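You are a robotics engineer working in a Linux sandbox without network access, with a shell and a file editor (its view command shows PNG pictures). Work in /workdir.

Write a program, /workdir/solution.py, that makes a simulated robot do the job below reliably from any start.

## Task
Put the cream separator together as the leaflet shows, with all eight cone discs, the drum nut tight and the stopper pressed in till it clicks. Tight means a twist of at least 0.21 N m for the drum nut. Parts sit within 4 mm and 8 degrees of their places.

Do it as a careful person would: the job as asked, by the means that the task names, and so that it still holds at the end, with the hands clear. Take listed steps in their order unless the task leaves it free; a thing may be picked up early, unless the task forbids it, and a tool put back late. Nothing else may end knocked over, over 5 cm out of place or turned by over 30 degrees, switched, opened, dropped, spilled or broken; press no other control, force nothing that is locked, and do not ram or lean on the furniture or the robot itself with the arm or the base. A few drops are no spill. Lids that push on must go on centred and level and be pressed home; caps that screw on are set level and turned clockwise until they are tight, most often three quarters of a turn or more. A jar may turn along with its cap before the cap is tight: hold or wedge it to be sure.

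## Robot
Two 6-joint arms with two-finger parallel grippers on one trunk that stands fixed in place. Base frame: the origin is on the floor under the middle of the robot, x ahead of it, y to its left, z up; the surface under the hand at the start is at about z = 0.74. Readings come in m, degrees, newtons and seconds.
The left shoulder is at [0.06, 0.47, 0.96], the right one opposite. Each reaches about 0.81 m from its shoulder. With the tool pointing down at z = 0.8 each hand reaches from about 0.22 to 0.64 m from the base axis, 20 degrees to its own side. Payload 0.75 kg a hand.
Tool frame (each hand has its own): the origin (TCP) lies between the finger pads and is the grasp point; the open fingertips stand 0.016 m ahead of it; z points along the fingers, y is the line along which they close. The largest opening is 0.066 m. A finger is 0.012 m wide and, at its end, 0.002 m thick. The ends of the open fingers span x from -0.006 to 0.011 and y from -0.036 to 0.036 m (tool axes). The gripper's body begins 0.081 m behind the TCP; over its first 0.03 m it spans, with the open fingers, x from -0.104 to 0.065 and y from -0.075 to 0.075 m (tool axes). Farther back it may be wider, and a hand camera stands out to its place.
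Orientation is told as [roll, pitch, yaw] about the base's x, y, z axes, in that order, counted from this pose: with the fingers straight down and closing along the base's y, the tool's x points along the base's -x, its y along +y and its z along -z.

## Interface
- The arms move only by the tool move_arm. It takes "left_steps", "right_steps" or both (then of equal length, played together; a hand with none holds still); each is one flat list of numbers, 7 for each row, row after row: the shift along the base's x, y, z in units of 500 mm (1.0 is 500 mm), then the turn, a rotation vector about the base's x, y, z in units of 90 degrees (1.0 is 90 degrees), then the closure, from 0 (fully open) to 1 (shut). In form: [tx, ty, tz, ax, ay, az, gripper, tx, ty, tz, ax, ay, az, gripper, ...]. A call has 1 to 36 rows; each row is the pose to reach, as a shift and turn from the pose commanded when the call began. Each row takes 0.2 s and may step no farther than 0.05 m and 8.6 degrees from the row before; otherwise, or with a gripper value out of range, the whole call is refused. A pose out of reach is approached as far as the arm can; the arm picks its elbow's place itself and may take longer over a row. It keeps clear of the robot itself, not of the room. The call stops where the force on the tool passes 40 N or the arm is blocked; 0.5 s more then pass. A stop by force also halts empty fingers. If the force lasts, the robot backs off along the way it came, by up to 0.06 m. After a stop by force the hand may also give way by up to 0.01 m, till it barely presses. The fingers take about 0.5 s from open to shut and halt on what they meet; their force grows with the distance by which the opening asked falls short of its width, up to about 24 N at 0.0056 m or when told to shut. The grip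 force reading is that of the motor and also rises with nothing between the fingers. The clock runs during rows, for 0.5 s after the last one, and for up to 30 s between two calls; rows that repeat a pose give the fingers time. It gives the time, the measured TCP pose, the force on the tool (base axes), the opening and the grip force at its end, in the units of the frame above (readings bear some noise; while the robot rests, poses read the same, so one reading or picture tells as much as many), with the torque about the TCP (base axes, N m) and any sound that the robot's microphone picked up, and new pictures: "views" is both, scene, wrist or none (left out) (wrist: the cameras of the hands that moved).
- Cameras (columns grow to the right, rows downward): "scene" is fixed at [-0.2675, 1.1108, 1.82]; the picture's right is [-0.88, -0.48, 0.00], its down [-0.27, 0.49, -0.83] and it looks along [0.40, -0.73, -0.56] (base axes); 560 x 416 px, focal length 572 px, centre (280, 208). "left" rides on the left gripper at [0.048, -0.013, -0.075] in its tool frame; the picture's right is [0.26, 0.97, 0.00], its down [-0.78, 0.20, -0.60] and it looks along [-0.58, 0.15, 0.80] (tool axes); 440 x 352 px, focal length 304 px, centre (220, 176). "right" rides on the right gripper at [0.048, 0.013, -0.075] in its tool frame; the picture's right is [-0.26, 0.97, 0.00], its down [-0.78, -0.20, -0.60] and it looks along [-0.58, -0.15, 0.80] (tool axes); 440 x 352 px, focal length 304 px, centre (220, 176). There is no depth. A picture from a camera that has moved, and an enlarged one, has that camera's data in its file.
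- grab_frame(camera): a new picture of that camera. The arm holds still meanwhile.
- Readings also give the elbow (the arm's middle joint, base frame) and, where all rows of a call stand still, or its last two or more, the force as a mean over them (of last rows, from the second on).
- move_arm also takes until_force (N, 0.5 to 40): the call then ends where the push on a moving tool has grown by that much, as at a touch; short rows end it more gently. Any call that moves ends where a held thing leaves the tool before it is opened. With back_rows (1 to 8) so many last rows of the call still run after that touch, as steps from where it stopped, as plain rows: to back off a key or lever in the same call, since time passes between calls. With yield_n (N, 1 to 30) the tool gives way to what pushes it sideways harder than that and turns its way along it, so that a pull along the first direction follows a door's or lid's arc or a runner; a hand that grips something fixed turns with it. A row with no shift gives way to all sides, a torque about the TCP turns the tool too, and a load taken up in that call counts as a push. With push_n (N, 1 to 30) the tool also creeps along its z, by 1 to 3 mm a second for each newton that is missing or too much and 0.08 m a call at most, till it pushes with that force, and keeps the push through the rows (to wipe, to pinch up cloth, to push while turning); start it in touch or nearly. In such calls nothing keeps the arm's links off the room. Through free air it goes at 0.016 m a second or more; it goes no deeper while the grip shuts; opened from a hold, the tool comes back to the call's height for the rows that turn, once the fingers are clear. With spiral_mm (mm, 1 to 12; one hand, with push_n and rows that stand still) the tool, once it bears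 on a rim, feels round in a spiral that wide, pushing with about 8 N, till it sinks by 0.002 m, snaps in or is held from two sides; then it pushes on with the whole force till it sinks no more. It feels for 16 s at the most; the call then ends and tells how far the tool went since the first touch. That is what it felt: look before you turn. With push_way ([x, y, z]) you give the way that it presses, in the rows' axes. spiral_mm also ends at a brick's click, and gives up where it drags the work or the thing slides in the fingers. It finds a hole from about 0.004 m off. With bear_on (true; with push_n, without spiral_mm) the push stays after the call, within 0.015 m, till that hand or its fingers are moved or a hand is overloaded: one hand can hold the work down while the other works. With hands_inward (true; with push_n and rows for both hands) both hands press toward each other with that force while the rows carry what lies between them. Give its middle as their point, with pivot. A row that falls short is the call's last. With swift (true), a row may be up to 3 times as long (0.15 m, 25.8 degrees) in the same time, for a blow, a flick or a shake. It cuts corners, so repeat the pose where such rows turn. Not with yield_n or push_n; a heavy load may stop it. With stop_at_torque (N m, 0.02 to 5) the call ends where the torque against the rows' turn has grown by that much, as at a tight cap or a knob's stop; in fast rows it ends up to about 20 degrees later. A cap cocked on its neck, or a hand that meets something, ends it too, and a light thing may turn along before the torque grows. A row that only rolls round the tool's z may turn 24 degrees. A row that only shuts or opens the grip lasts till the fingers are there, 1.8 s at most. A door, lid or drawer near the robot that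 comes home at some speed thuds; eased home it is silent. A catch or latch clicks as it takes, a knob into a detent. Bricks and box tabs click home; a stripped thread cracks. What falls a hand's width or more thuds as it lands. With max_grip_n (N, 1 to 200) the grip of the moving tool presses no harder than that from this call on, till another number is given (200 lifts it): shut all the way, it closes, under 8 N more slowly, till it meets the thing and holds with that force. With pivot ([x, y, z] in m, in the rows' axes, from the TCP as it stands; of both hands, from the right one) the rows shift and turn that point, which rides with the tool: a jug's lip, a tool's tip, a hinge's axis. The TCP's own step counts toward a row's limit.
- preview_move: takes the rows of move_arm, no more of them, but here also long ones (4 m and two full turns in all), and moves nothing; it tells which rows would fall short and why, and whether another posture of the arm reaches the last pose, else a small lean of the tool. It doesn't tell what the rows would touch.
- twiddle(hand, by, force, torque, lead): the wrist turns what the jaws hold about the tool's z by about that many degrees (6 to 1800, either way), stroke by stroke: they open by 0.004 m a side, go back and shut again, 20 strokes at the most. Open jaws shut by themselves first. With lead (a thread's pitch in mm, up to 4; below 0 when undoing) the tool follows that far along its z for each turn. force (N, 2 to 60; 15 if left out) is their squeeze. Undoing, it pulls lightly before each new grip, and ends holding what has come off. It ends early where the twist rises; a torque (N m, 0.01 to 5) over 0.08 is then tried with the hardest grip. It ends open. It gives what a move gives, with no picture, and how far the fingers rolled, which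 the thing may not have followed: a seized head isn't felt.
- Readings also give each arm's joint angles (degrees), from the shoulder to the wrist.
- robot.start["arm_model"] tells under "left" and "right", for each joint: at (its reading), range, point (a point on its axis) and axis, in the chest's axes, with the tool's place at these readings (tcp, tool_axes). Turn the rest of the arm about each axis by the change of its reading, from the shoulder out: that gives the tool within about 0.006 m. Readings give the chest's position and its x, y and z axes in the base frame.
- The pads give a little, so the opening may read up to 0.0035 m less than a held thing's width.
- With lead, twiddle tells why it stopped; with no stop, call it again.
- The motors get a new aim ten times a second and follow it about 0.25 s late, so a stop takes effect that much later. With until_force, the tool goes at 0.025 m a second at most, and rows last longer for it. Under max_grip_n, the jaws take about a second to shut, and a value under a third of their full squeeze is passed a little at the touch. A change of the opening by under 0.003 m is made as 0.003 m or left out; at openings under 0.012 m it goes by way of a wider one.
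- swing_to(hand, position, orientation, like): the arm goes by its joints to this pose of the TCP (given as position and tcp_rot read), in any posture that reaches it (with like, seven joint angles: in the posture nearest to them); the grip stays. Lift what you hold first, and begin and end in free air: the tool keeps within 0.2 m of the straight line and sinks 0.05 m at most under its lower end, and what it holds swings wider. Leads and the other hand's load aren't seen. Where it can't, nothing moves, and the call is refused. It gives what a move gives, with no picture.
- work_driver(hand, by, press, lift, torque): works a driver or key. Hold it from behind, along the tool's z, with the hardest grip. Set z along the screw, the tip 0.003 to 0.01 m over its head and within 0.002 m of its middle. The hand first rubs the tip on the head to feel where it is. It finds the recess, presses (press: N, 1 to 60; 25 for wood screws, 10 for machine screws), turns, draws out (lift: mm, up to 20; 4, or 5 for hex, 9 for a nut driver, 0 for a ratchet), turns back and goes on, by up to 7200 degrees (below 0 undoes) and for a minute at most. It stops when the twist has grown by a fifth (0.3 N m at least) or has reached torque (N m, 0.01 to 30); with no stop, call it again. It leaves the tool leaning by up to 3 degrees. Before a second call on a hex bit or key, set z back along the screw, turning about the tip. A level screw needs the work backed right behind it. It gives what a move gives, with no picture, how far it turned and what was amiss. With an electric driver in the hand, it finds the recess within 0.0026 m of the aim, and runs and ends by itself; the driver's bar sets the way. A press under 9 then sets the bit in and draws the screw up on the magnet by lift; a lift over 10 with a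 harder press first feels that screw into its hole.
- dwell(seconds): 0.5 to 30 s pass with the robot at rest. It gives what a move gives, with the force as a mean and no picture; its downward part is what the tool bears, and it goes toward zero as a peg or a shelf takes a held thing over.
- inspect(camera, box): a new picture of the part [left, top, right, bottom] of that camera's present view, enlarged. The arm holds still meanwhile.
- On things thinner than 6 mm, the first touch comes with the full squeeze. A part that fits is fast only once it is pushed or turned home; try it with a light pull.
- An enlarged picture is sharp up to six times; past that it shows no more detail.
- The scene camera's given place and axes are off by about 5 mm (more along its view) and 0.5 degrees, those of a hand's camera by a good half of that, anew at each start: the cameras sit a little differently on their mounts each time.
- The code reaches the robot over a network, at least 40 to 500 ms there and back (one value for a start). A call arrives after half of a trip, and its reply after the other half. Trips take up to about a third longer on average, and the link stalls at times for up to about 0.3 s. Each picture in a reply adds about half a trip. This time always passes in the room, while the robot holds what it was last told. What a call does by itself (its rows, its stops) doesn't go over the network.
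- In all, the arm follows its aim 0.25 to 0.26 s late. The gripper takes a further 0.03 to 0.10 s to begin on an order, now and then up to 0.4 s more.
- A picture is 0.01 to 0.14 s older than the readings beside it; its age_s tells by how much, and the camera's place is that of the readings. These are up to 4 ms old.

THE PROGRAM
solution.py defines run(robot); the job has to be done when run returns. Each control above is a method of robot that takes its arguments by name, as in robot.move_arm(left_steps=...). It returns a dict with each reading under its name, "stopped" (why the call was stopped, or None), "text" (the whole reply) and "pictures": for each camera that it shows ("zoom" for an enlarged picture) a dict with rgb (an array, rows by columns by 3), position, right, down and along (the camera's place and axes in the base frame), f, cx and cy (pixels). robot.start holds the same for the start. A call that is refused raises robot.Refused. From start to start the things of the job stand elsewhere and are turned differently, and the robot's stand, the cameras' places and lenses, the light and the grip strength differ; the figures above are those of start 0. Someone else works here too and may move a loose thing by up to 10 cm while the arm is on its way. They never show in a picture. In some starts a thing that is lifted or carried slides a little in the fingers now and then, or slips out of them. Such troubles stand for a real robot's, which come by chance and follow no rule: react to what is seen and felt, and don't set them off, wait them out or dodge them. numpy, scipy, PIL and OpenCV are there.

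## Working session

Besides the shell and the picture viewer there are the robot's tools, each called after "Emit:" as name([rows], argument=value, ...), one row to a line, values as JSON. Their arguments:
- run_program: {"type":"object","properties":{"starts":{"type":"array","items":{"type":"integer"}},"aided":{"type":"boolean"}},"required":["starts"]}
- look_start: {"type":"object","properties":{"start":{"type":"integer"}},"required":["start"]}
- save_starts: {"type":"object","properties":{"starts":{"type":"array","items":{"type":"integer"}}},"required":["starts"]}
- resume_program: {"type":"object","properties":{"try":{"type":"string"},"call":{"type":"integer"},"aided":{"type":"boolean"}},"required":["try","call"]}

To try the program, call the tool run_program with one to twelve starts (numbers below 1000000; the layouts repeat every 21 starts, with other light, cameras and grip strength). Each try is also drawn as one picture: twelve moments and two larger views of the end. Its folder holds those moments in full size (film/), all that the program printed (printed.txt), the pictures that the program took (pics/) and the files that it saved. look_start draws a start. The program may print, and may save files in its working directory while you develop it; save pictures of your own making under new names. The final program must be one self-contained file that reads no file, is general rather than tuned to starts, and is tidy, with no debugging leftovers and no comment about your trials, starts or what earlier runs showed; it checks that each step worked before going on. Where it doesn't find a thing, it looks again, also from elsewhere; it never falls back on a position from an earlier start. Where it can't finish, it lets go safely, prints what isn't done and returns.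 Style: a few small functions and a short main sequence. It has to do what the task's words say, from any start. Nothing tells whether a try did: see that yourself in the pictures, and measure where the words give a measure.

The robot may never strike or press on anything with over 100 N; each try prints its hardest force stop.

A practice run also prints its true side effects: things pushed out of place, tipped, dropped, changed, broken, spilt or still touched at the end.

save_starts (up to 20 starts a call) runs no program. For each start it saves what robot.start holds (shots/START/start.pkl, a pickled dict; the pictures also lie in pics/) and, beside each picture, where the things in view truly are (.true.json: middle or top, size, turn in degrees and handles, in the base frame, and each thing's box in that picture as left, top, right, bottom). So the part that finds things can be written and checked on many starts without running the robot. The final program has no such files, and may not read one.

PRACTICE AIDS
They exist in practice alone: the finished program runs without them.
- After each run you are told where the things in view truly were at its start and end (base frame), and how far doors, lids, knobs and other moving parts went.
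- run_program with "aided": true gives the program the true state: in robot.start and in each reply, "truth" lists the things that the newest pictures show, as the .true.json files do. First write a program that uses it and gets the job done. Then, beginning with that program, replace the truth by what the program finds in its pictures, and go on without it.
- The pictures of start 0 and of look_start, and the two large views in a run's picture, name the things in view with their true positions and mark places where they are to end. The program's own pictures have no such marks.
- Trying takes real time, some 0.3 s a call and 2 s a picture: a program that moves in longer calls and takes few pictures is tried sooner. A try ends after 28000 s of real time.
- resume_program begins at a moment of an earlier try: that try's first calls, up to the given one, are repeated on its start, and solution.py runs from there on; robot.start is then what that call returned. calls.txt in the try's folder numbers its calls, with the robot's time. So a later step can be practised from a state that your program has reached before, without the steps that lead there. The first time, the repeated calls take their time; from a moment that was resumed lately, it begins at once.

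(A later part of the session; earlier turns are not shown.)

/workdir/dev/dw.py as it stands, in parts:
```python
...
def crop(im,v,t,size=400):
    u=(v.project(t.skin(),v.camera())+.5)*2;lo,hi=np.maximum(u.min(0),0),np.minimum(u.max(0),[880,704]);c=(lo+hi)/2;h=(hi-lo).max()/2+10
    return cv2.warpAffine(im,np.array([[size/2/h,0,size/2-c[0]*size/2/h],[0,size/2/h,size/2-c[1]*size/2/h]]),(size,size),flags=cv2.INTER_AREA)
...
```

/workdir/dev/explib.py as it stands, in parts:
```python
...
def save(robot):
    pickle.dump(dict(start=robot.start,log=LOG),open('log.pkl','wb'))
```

View /tmp/m103.png

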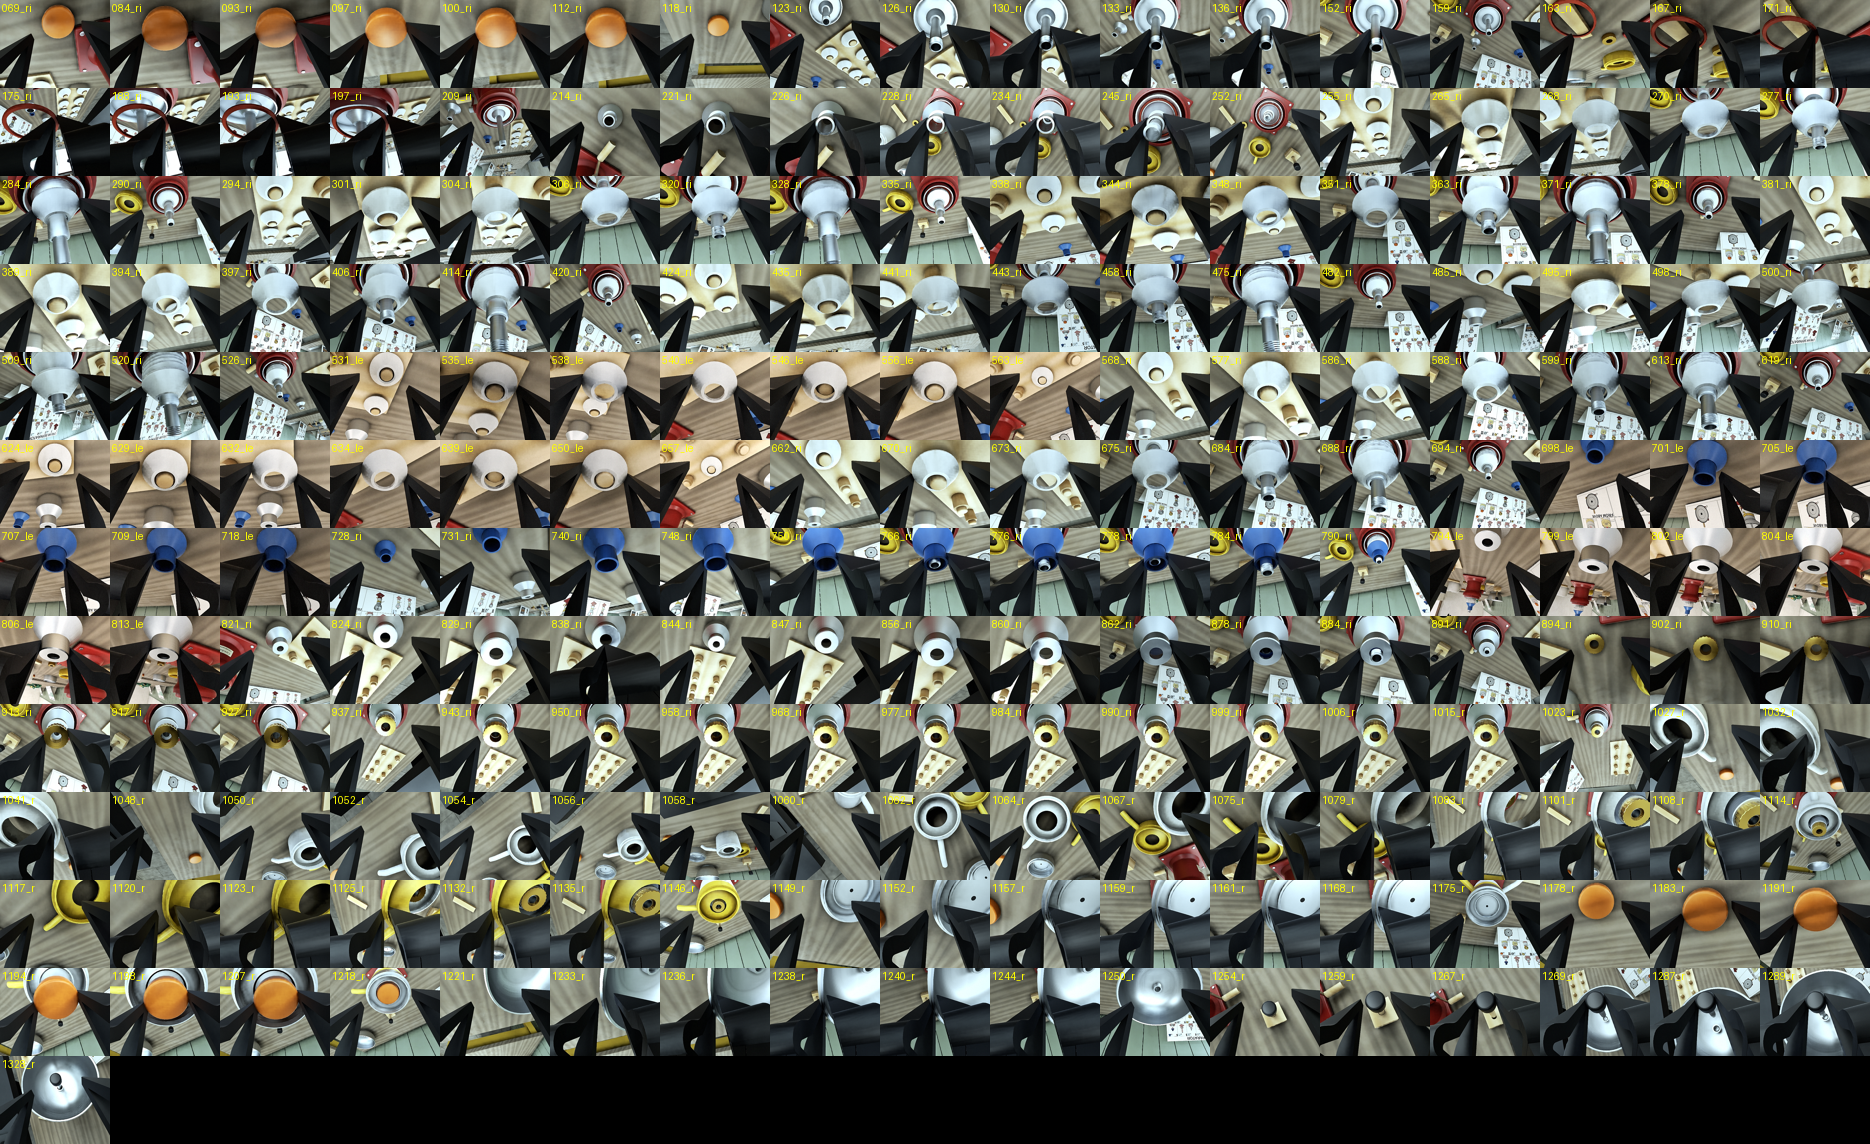

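Emit:
run_program(starts=[106,107,108,109,110,111,112,113,114])

```text
start 106: the program ran to its end; ended at 2134 s after 1158 calls; force stops 0; side effects: none; picture: runs/062_start106/film.png
truly, at the start (base frame, m): drum base middle [0.342, -0.226, 0.787], turned 59.0 degrees; sealing ring middle [0.33, -0.401, 0.754], turned -92.0 degrees; disc carrier middle [0.686, -0.342, 0.769], turned -62.0 degrees; cone disc middle [0.323, 0.176, 0.771], turned -97.0 degrees; cone disc middle [0.313, 0.091, 0.771], turned -97.0 degrees; cone disc middle [0.302, 0.006, 0.771], turned -97.0 degrees; cone disc middle [0.292, -0.08, 0.771], turned -97.0 degrees; cone disc middle [0.408, 0.166, 0.771], turned -97.0 degrees; cone disc middle [0.398, 0.081, 0.771], turned -97.0 degrees; cone disc middle [0.388, -0.004, 0.771], turned -97.0 degrees; cone disc middle [0.378, -0.09, 0.771], turned -97.0 degrees; necked top disc middle [0.504, 0.044, 0.759], turned 164.0 degrees; drum hood middle [0.52, 0.186, 0.777], turned -91.0 degrees; skim milk spout middle [0.352, -0.569, 0.779], turned -91.0 degrees; cream spout middle [0.486, -0.491, 0.756], turned -83.0 degrees; float chamber middle [0.342, -0.769, 0.76], turned -100.0 degrees
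truly, at the end (base frame, m): drum hood middle [0.524, -0.3, 0.899], turned -161.0 degrees; skim milk spout middle [0.503, -0.271, 0.893], turned 125.0 degrees; cream spout middle [0.508, -0.323, 0.942], turned -127.0 degrees; float chamber middle [0.523, -0.301, 0.972], turned 34.0 degrees; milk float middle [0.523, -0.302, 0.973], turned 104.0 degrees; milk tank middle [0.524, -0.3, 1.031], turned -115.0 degrees; drum nut middle [0.523, -0.3, 0.943], turned 178.0 degrees; tank stopper middle [0.524, -0.3, 1.05], turned -100.0 degrees; seal rest middle [0.33, -0.402, 0.746], turned -2.0 degrees
the drum nut has stopped the hand with a twist of 0.27 N m
the drum nut has stopped the hand with a twist of 0.27 N m
The separator is together, and its stopper has clicked.

start 107: the program ran to its end; ended at 2294 s after 1141 calls; force stops 0; side effects: none; picture: runs/062_start107/film.png
truly, at the start (base frame, m): drum base middle [0.341, 0.004, 0.787], turned -39.0 degrees; sealing ring middle [0.26, -0.132, 0.754], turned -63.0 degrees; disc carrier middle [0.544, 0.066, 0.769], turned 147.0 degrees; cone disc middle [0.28, 0.397, 0.771], turned -94.0 degrees; cone disc middle [0.275, 0.311, 0.771], turned -94.0 degrees; cone disc middle [0.269, 0.225, 0.771], turned -94.0 degrees; cone disc middle [0.263, 0.139, 0.771], turned -94.0 degrees; cone disc middle [0.366, 0.391, 0.771], turned -94.0 degrees; cone disc middle [0.36, 0.305, 0.771], turned -94.0 degrees; cone disc middle [0.355, 0.219, 0.771], turned -94.0 degrees; cone disc middle [0.349, 0.134, 0.771], turned -94.0 degrees; necked top disc middle [0.501, 0.335, 0.759], turned 169.0 degrees; drum hood middle [0.478, 0.207, 0.777], turned 137.0 degrees; skim milk spout middle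 [0.285, -0.318, 0.779], turned -97.0 degrees; cream spout middle [0.476, -0.224, 0.756], turned -102.0 degrees; float chamber middle [0.449, -0.445, 0.76], turned 170.0 degrees
truly, at the end (base frame, m): skim milk spout middle [0.455, -0.019, 0.893], turned 121.0 degrees; cream spout middle [0.458, -0.073, 0.942], turned -123.0 degrees; float chamber middle [0.473, -0.051, 0.972], turned -91.0 degrees; milk float middle [0.471, -0.049, 0.973], turned -33.0 degrees; milk tank middle [0.472, -0.051, 1.031], turned -85.0 degrees; tank stopper middle [0.472, -0.051, 1.05], turned -142.0 degrees; drying board middle [0.315, 0.265, 0.762], turned -94.0 degrees
the drum nut has stopped the hand with a twist of 0.27 N m
the drum nut has stopped the hand with a twist of 0.27 N m
The separator is together, and its stopper has clicked.

start 108: the program ran to its end; ended at 2841 s after 1600 calls; force stops 0; side effects: none; picture: runs/062_start108/film.png
truly, at the start (base frame, m): drum base middle [0.323, -0.112, 0.787], turned -78.0 degrees; sealing ring middle [0.333, -0.234, 0.754], turned -93.0 degrees; disc carrier middle [0.525, 0.259, 0.769], turned -107.0 degrees; cone disc middle [0.292, 0.261, 0.771], turned -85.0 degrees; cone disc middle [0.299, 0.175, 0.771], turned -85.0 degrees; cone disc middle [0.306, 0.09, 0.771], turned -85.0 degrees; cone disc middle [0.314, 0.004, 0.771], turned -85.0 degrees; cone disc middle [0.377, 0.268, 0.771], turned -85.0 degrees; cone disc middle [0.385, 0.183, 0.771], turned -85.0 degrees; cone disc middle [0.392, 0.097, 0.771], turned -85.0 degrees; cone disc middle [0.399, 0.011, 0.771], turned -85.0 degrees; necked top disc middle [0.637, 0.168, 0.759], turned -81.0 degrees; drum hood middle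 [0.523, 0.151, 0.777], turned 21.0 degrees; skim milk spout middle [0.322, -0.395, 0.779], turned -91.0 degrees; cream spout middle [0.497, -0.309, 0.756], turned 55.0 degrees; milk float middle [0.53, 0.016, 0.749], turned -45.0 degrees
truly, at the end (base frame, m): skim milk spout middle [0.501, -0.121, 0.893], turned 126.0 degrees; cream spout middle [0.509, -0.173, 0.942], turned -120.0 degrees; float chamber middle [0.521, -0.151, 0.972], turned 132.0 degrees; milk float middle [0.523, -0.15, 0.973], turned -34.0 degrees; milk tank middle [0.521, -0.151, 1.031], turned -155.0 degrees; tank stopper middle [0.521, -0.151, 1.05], turned -93.0 degrees
the disc carrier is not where it was
the drum nut has stopped the hand with a twist of 0.27 N m
the drum nut has stopped the hand with a twist of 0.27 N m
The separator is together, and its stopper has clicked.

start 109: the program ran to its end; ended at 2094 s after 1158 calls; force stops 0; side effects: none; picture: runs/062_start109/film.png
truly, at the start (base frame, m): drum base middle [0.311, -0.202, 0.787], turned 31.0 degrees; sealing ring middle [0.33, -0.334, 0.754], turned -89.0 degrees; disc carrier middle [0.597, -0.036, 0.769], turned 110.0 degrees; cone disc middle [0.262, 0.218, 0.771], turned -94.0 degrees; cone disc middle [0.256, 0.132, 0.771], turned -94.0 degrees; cone disc middle [0.25, 0.046, 0.771], turned -94.0 degrees; cone disc middle [0.244, -0.039, 0.771], turned -94.0 degrees; cone disc middle [0.348, 0.212, 0.771], turned -94.0 degrees; cone disc middle [0.342, 0.126, 0.771], turned -94.0 degrees; cone disc middle [0.336, 0.04, 0.771], turned -94.0 degrees; cone disc middle [0.33, -0.046, 0.771], turned -94.0 degrees; necked top disc middle [0.637, -0.193, 0.759], turned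 158.0 degrees; drum hood middle [0.581, 0.193, 0.777], turned 161.0 degrees; skim milk spout middle [0.284, -0.502, 0.779], turned -80.0 degrees; cream spout middle [0.481, -0.45, 0.756], turned -62.0 degrees; float chamber middle [0.404, -0.785, 0.76], turned 153.0 degrees
truly, at the end (base frame, m): drum hood middle [0.474, -0.249, 0.899], turned 82.0 degrees; skim milk spout middle [0.452, -0.22, 0.893], turned 126.0 degrees; cream spout middle [0.457, -0.27, 0.942], turned -126.0 degrees; float chamber middle [0.474, -0.248, 0.972], turned -162.0 degrees; milk float middle [0.474, -0.249, 0.973], turned -5.0 degrees; milk tank middle [0.473, -0.248, 1.031], turned -152.0 degrees; drum nut middle [0.473, -0.25, 0.943], turned 131.0 degrees; tank stopper middle [0.473, -0.248, 1.05], turned -66.0 degrees; seal rest middle [0.329, -0.334, 0.746], turned 2.0 degrees
the drum nut has stopped the hand with a twist of 0.27 N m
the drum nut has stopped the hand with a twist of 0.27 N m
The separator is together, and its stopper has clicked.

start 110: the program ran to its end; ended at 2423 s after 1322 calls; force stops 0; side effects: none; picture: runs/062_start110/film.png
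truly, at the start (base frame, m): drum base middle [0.333, -0.158, 0.787], turned 173.0 degrees; sealing ring middle [0.315, -0.269, 0.754], turned -83.0 degrees; disc carrier middle [0.63, -0.027, 0.769], turned -141.0 degrees; cone disc middle [0.299, 0.247, 0.771], turned -88.0 degrees; cone disc middle [0.302, 0.161, 0.771], turned -88.0 degrees; cone disc middle [0.305, 0.075, 0.771], turned -88.0 degrees; cone disc middle [0.308, -0.011, 0.771], turned -88.0 degrees; cone disc middle [0.385, 0.25, 0.771], turned -88.0 degrees; cone disc middle [0.388, 0.164, 0.771], turned -88.0 degrees; cone disc middle [0.391, 0.078, 0.771], turned -88.0 degrees; cone disc middle [0.394, -0.008, 0.771], turned -88.0 degrees; necked top disc middle [0.611, 0.083, 0.759], turned -138.0 degrees; drum hood middle [0.528, 0.243, 0.777], turned 42.0 degrees; skim milk spout middle [0.343, -0.425, 0.779], turned -103.0 degrees; cream spout middle [0.531, -0.449, 0.756], turned -128.0 degrees; float chamber middle [0.347, -0.714, 0.76], turned -51.0 degrees
truly, at the end (base frame, m): drum hood middle [0.523, -0.199, 0.899], turned -37.0 degrees; skim milk spout middle [0.504, -0.168, 0.893], turned 121.0 degrees; cream spout middle [0.507, -0.22, 0.942], turned -127.0 degrees; float chamber middle [0.523, -0.198, 0.972], turned 96.0 degrees; milk tank middle [0.523, -0.198, 1.031], turned 125.0 degrees; tank stopper middle [0.523, -0.198, 1.05], turned -176.0 degrees; seal rest middle [0.313, -0.27, 0.746], turned 7.0 degrees
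the drum nut has stopped the hand with a twist of 0.27 N m
the drum nut has stopped the hand with a twist of 0.27 N m
The separator is together, and its stopper has clicked.

start 111: the program ran to its end; ended at 2514 s after 1450 calls; force stops 0; side effects: none; picture: runs/062_start111/film.png
truly, at the start (base frame, m): drum base middle [0.326, -0.103, 0.787], turned -84.0 degrees; sealing ring middle [0.333, -0.22, 0.754], turned -104.0 degrees; disc carrier middle [0.588, -0.086, 0.769], turned 115.0 degrees; cone disc middle [0.247, 0.266, 0.771], turned -89.0 degrees; cone disc middle [0.248, 0.18, 0.771], turned -89.0 degrees; cone disc middle [0.249, 0.094, 0.771], turned -89.0 degrees; cone disc middle [0.251, 0.008, 0.771], turned -89.0 degrees; cone disc middle [0.333, 0.267, 0.771], turned -89.0 degrees; cone disc middle [0.334, 0.181, 0.771], turned -89.0 degrees; cone disc middle [0.335, 0.095, 0.771], turned -89.0 degrees; cone disc middle [0.337, 0.009, 0.771], turned -89.0 degrees; necked top disc middle [0.495, -0.014, 0.759], turned -1.0 degrees; drum hood middle [0.44, 0.189, 0.777], turned 71.0 degrees; skim milk spout middle [0.289, -0.422, 0.779], turned -66.0 degrees; cream spout middle [0.449, -0.359, 0.756], turned -88.0 degrees; float chamber middle [0.469, -0.621, 0.76], turned 59.0 degrees
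truly, at the end (base frame, m): skim milk spout middle [0.452, -0.121, 0.893], turned 124.0 degrees; cream spout middle [0.458, -0.174, 0.942], turned -124.0 degrees; float chamber middle [0.473, -0.151, 0.972], turned 104.0 degrees; milk float middle [0.472, -0.153, 0.973], turned -40.0 degrees; milk tank middle [0.474, -0.151, 1.031], turned 23.0 degrees; tank stopper middle [0.474, -0.151, 1.05], turned -51.0 degrees; stopper holder middle [0.562, -0.386, 0.757], turned -105.0 degrees
the drum nut has stopped the hand with a twist of 0.27 N m
the drum nut has stopped the hand with a twist of 0.27 N m
The separator is together, and its stopper has clicked.

start 112: the program ran to its end; ended at 2189 s after 1157 calls; force stops 0; side effects: none; picture: runs/062_start112/film.png
truly, at the start (base frame, m): drum base middle [0.259, -0.193, 0.787], turned 4.0 degrees; sealing ring middle [0.297, -0.328, 0.754], turned -106.0 degrees; disc carrier middle [0.672, -0.29, 0.769], turned 58.0 degrees; cone disc middle [0.258, 0.212, 0.771], turned -88.0 degrees; cone disc middle [0.26, 0.126, 0.771], turned -88.0 degrees; cone disc middle [0.263, 0.04, 0.771], turned -88.0 degrees; cone disc middle [0.265, -0.046, 0.771], turned -88.0 degrees; cone disc middle [0.344, 0.215, 0.771], turned -88.0 degrees; cone disc middle [0.346, 0.129, 0.771], turned -88.0 degrees; cone disc middle [0.349, 0.043, 0.771], turned -88.0 degrees; cone disc middle [0.351, -0.043, 0.771], turned -88.0 degrees; necked top disc middle [0.449, 0.263, 0.759], turned -134.0 degrees; drum hood middle [0.464, -0.066, 0.777], turned -55.0 degrees; skim milk spout middle [0.28, -0.523, 0.779], turned -89.0 degrees; cream spout middle [0.471, -0.436, 0.756], turned -13.0 degrees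; float chamber middle [0.421, -0.785, 0.76], turned 96.0 degrees
truly, at the end (base frame, m): drum base middle [0.473, -0.25, 0.897], turned -5.0 degrees; drum hood middle [0.474, -0.249, 0.899], turned -159.0 degrees; skim milk spout middle [0.452, -0.22, 0.893], turned 125.0 degrees; cream spout middle [0.457, -0.271, 0.942], turned -126.0 degrees; float chamber middle [0.472, -0.25, 0.972], turned 143.0 degrees; milk tank middle [0.473, -0.249, 1.031], turned 13.0 degrees; drum nut middle [0.473, -0.25, 0.943], turned -140.0 degrees; tank stopper middle [0.473, -0.249, 1.05], turned 165.0 degrees; seal rest middle [0.297, -0.328, 0.746], turned -16.0 degrees
the drum nut has stopped the hand with a twist of 0.27 N m
the right arm stopped in row 11 (right hand): the held thing left the tool; the commanded pose is now the measured one
the drum nut has stopped the hand with a twist of 0.27 N m
The separator is together, and its stopper has clicked.

start 113: the program ran to its end; ended at 2061 s after 1057 calls; force stops 0; side effects: none; picture: runs/062_start113/film.png
truly, at the start (base frame, m): drum base middle [0.315, -0.116, 0.787], turned -99.0 degrees; sealing ring middle [0.271, -0.215, 0.754], turned -88.0 degrees; disc carrier middle [0.632, -0.179, 0.769], turned -62.0 degrees; cone disc middle [0.249, 0.163, 0.771], turned -89.0 degrees; cone disc middle [0.251, 0.077, 0.771], turned -89.0 degrees; cone disc middle [0.253, -0.009, 0.771], turned -89.0 degrees; cone disc middle [0.334, 0.251, 0.771], turned -89.0 degrees; cone disc middle [0.335, 0.165, 0.771], turned -89.0 degrees; cone disc middle [0.337, 0.079, 0.771], turned -89.0 degrees; cone disc middle [0.339, -0.007, 0.771], turned -89.0 degrees; drum hood middle [0.487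, 0.137, 0.777], turned -108.0 degrees; skim milk spout middle [0.278, -0.362, 0.779], turned -91.0 degrees; cream spout middle [0.435, -0.373, 0.756], turned -82.0 degrees; float chamber middle [0.39, -0.578, 0.76], turned -34.0 degrees; milk float middle [0.599, 0.128, 0.749], turned -141.0 degrees; milk tank middle [0.675, -0.662, 0.785], turned 64.0 degrees
truly, at the end (base frame, m): skim milk spout middle [0.453, -0.12, 0.893], turned 124.0 degrees; cream spout middle [0.457, -0.172, 0.942], turned -125.0 degrees; milk float middle [0.474, -0.15, 0.973], turned 159.0 degrees; milk tank middle [0.472, -0.15, 1.031], turned 120.0 degrees; tank stopper middle [0.472, -0.15, 1.05], turned -143.0 degrees
the drum hood is not where it was
the drum nut has stopped the hand with a twist of 0.27 N m
the drum nut has stopped the hand with a twist of 0.27 N m
The separator is together, and its stopper has clicked.

start 114: the program ran to its end; ended at 2354 s after 1193 calls; force stops 0; side effects: none; picture: runs/062_start114/film.png
truly, at the start (base frame, m): drum base middle [0.316, -0.115, 0.787], turned -155.0 degrees; sealing ring middle [0.384, -0.252, 0.754], turned -73.0 degrees; disc carrier middle [0.675, -0.261, 0.769], turned 102.0 degrees; cone disc middle [0.308, 0.262, 0.771], turned -90.0 degrees; cone disc middle [0.308, 0.176, 0.771], turned -90.0 degrees; cone disc middle [0.308, 0.09, 0.771], turned -90.0 degrees; cone disc middle [0.309, 0.004, 0.771], turned -90.0 degrees; cone disc middle [0.394, 0.263, 0.771], turned -90.0 degrees; cone disc middle [0.394, 0.177, 0.771], turned -90.0 degrees; cone disc middle [0.394, 0.091, 0.771], turned -90.0 degrees; cone disc middle [0.395, 0.005, 0.771], turned -90.0 degrees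; necked top disc middle [0.562, 0.011, 0.759], turned -43.0 degrees; drum hood middle [0.659, 0.136, 0.777], turned 51.0 degrees; skim milk spout middle [0.352, -0.429, 0.779], turned -87.0 degrees; cream spout middle [0.553, -0.396, 0.756], turned -81.0 degrees; float chamber middle [0.392, -0.621, 0.76], turned 13.0 degrees
truly, at the end (base frame, m): skim milk spout middle [0.503, -0.17, 0.893], turned 124.0 degrees; cream spout middle [0.507, -0.222, 0.942], turned -125.0 degrees; float chamber middle [0.522, -0.2, 0.972], turned 49.0 degrees; milk float middle [0.524, -0.2, 0.973], turned 163.0 degrees; milk tank middle [0.523, -0.2, 1.031], turned -18.0 degrees; tank stopper middle [0.523, -0.2, 1.05], turned -134.0 degrees
the drum nut has stopped the hand with a twist of 0.27 N m
the drum nut has stopped the hand with a twist of 0.27 N m
The separator is together, and its stopper has clicked.
```

```bash
cd /workdir; cmp solution.py /tmp/final_candidate4.py && cmp solution.py runs/062_start114/solution.py && echo same; grep -nE "open\(|pickle|truth|import " solution.py; python3 - <<'E'
from PIL import Image, ImageDraw
W=Image.new('RGB',(1620,1200))
for i,s in enumerate(range(106,115)):
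    m=Image.open(f'runs/062_start{s}/film.png').convert('RGB').crop((50,600,590,1000));ImageDraw.Draw(m).text((5,5),str(s),fill='red')
    W.paste(m,(540*(i%3),400*(i//3)))
W.save('/tmp/ends_c.png')
E
grep -c "left the tool" runs/06[012]*/printed.txt | grep -v ":0"; grep -c "not where" runs/06[012]*/printed.txt | grep -v ":0"; grep -l "only slip\|Not finished" runs/06[012]*/printed.txt
```

```text
same
6:import contextlib
7:import copy
8:import dataclasses
9:import functools
10:import itertools
11:from dataclasses import dataclass
13:import cv2
14:import numpy as np
15:from scipy.spatial import ConvexHull
16:from scipy.spatial.transform import Rotation
runs/061_start103/printed.txt:2
runs/061_start105/printed.txt:1
runs/062_start112/printed.txt:1
runs/060_start95/printed.txt:1
runs/060_start97/printed.txt:1
runs/060_start99/printed.txt:1
runs/062_start108/printed.txt:1
runs/062_start113/printed.txt:1
```

View /tmp/ends_c.png

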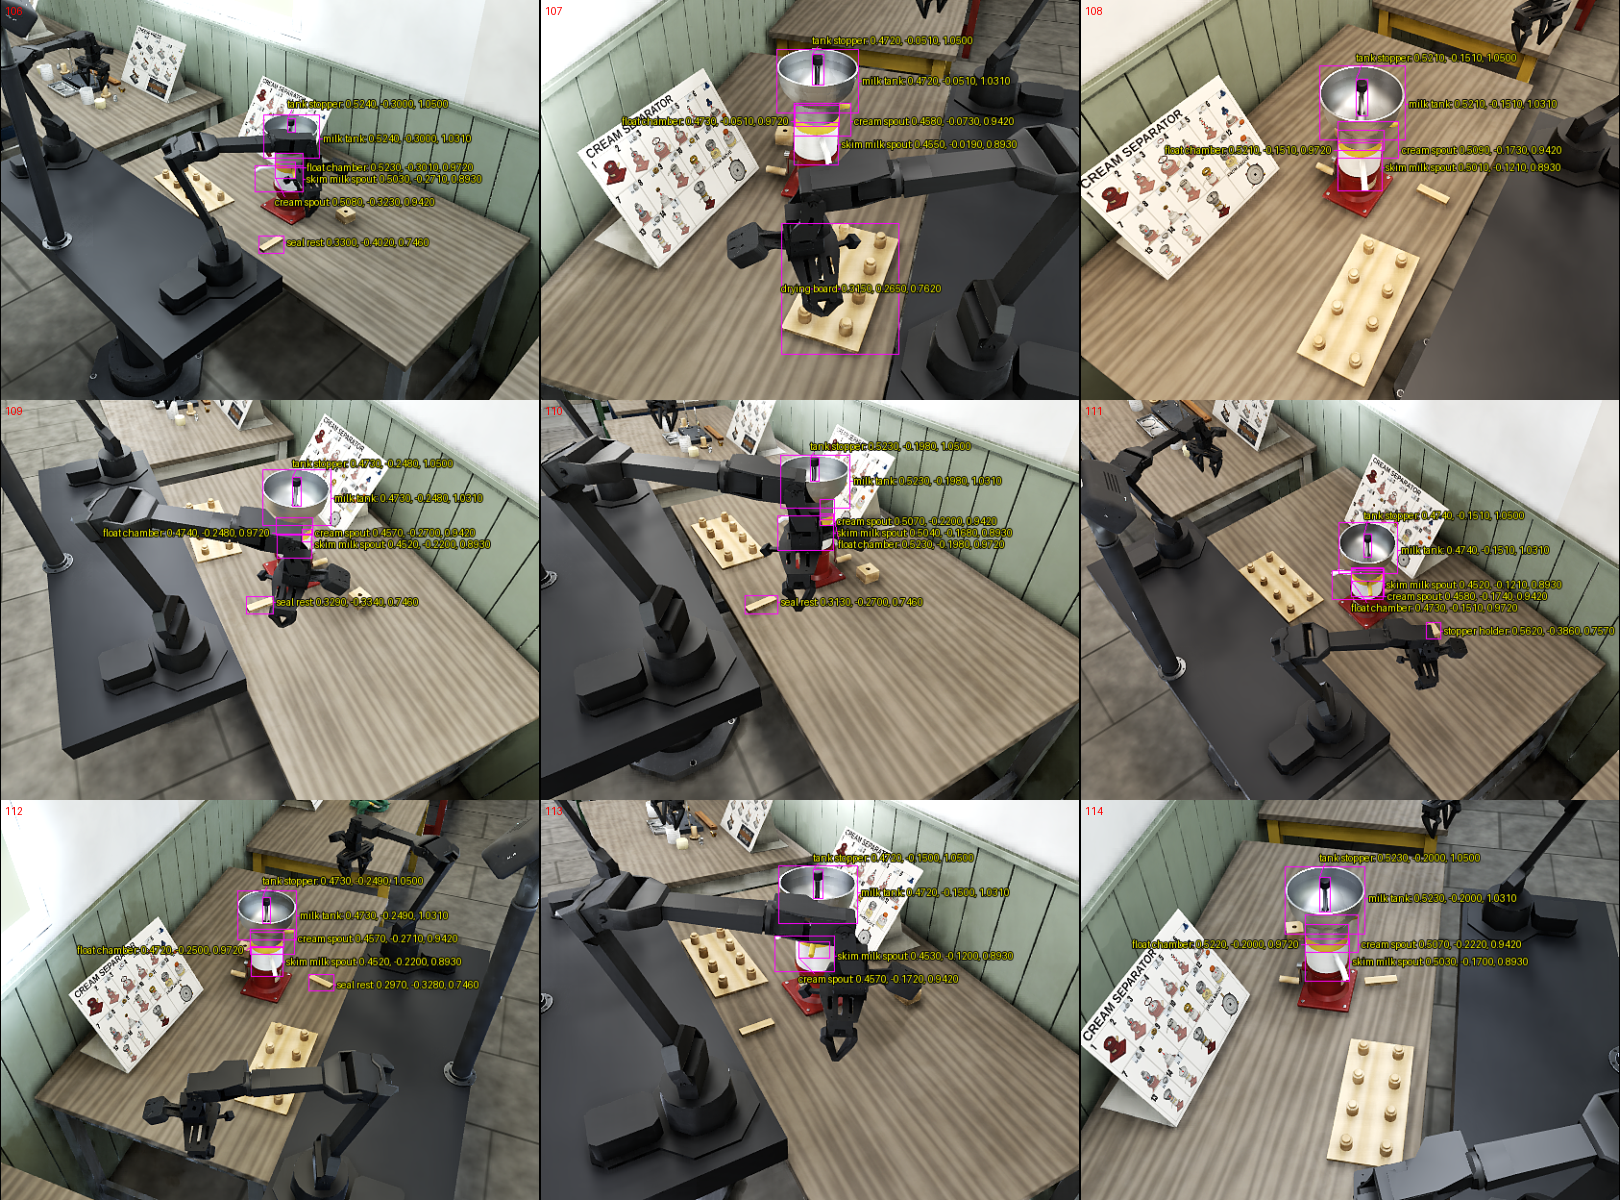

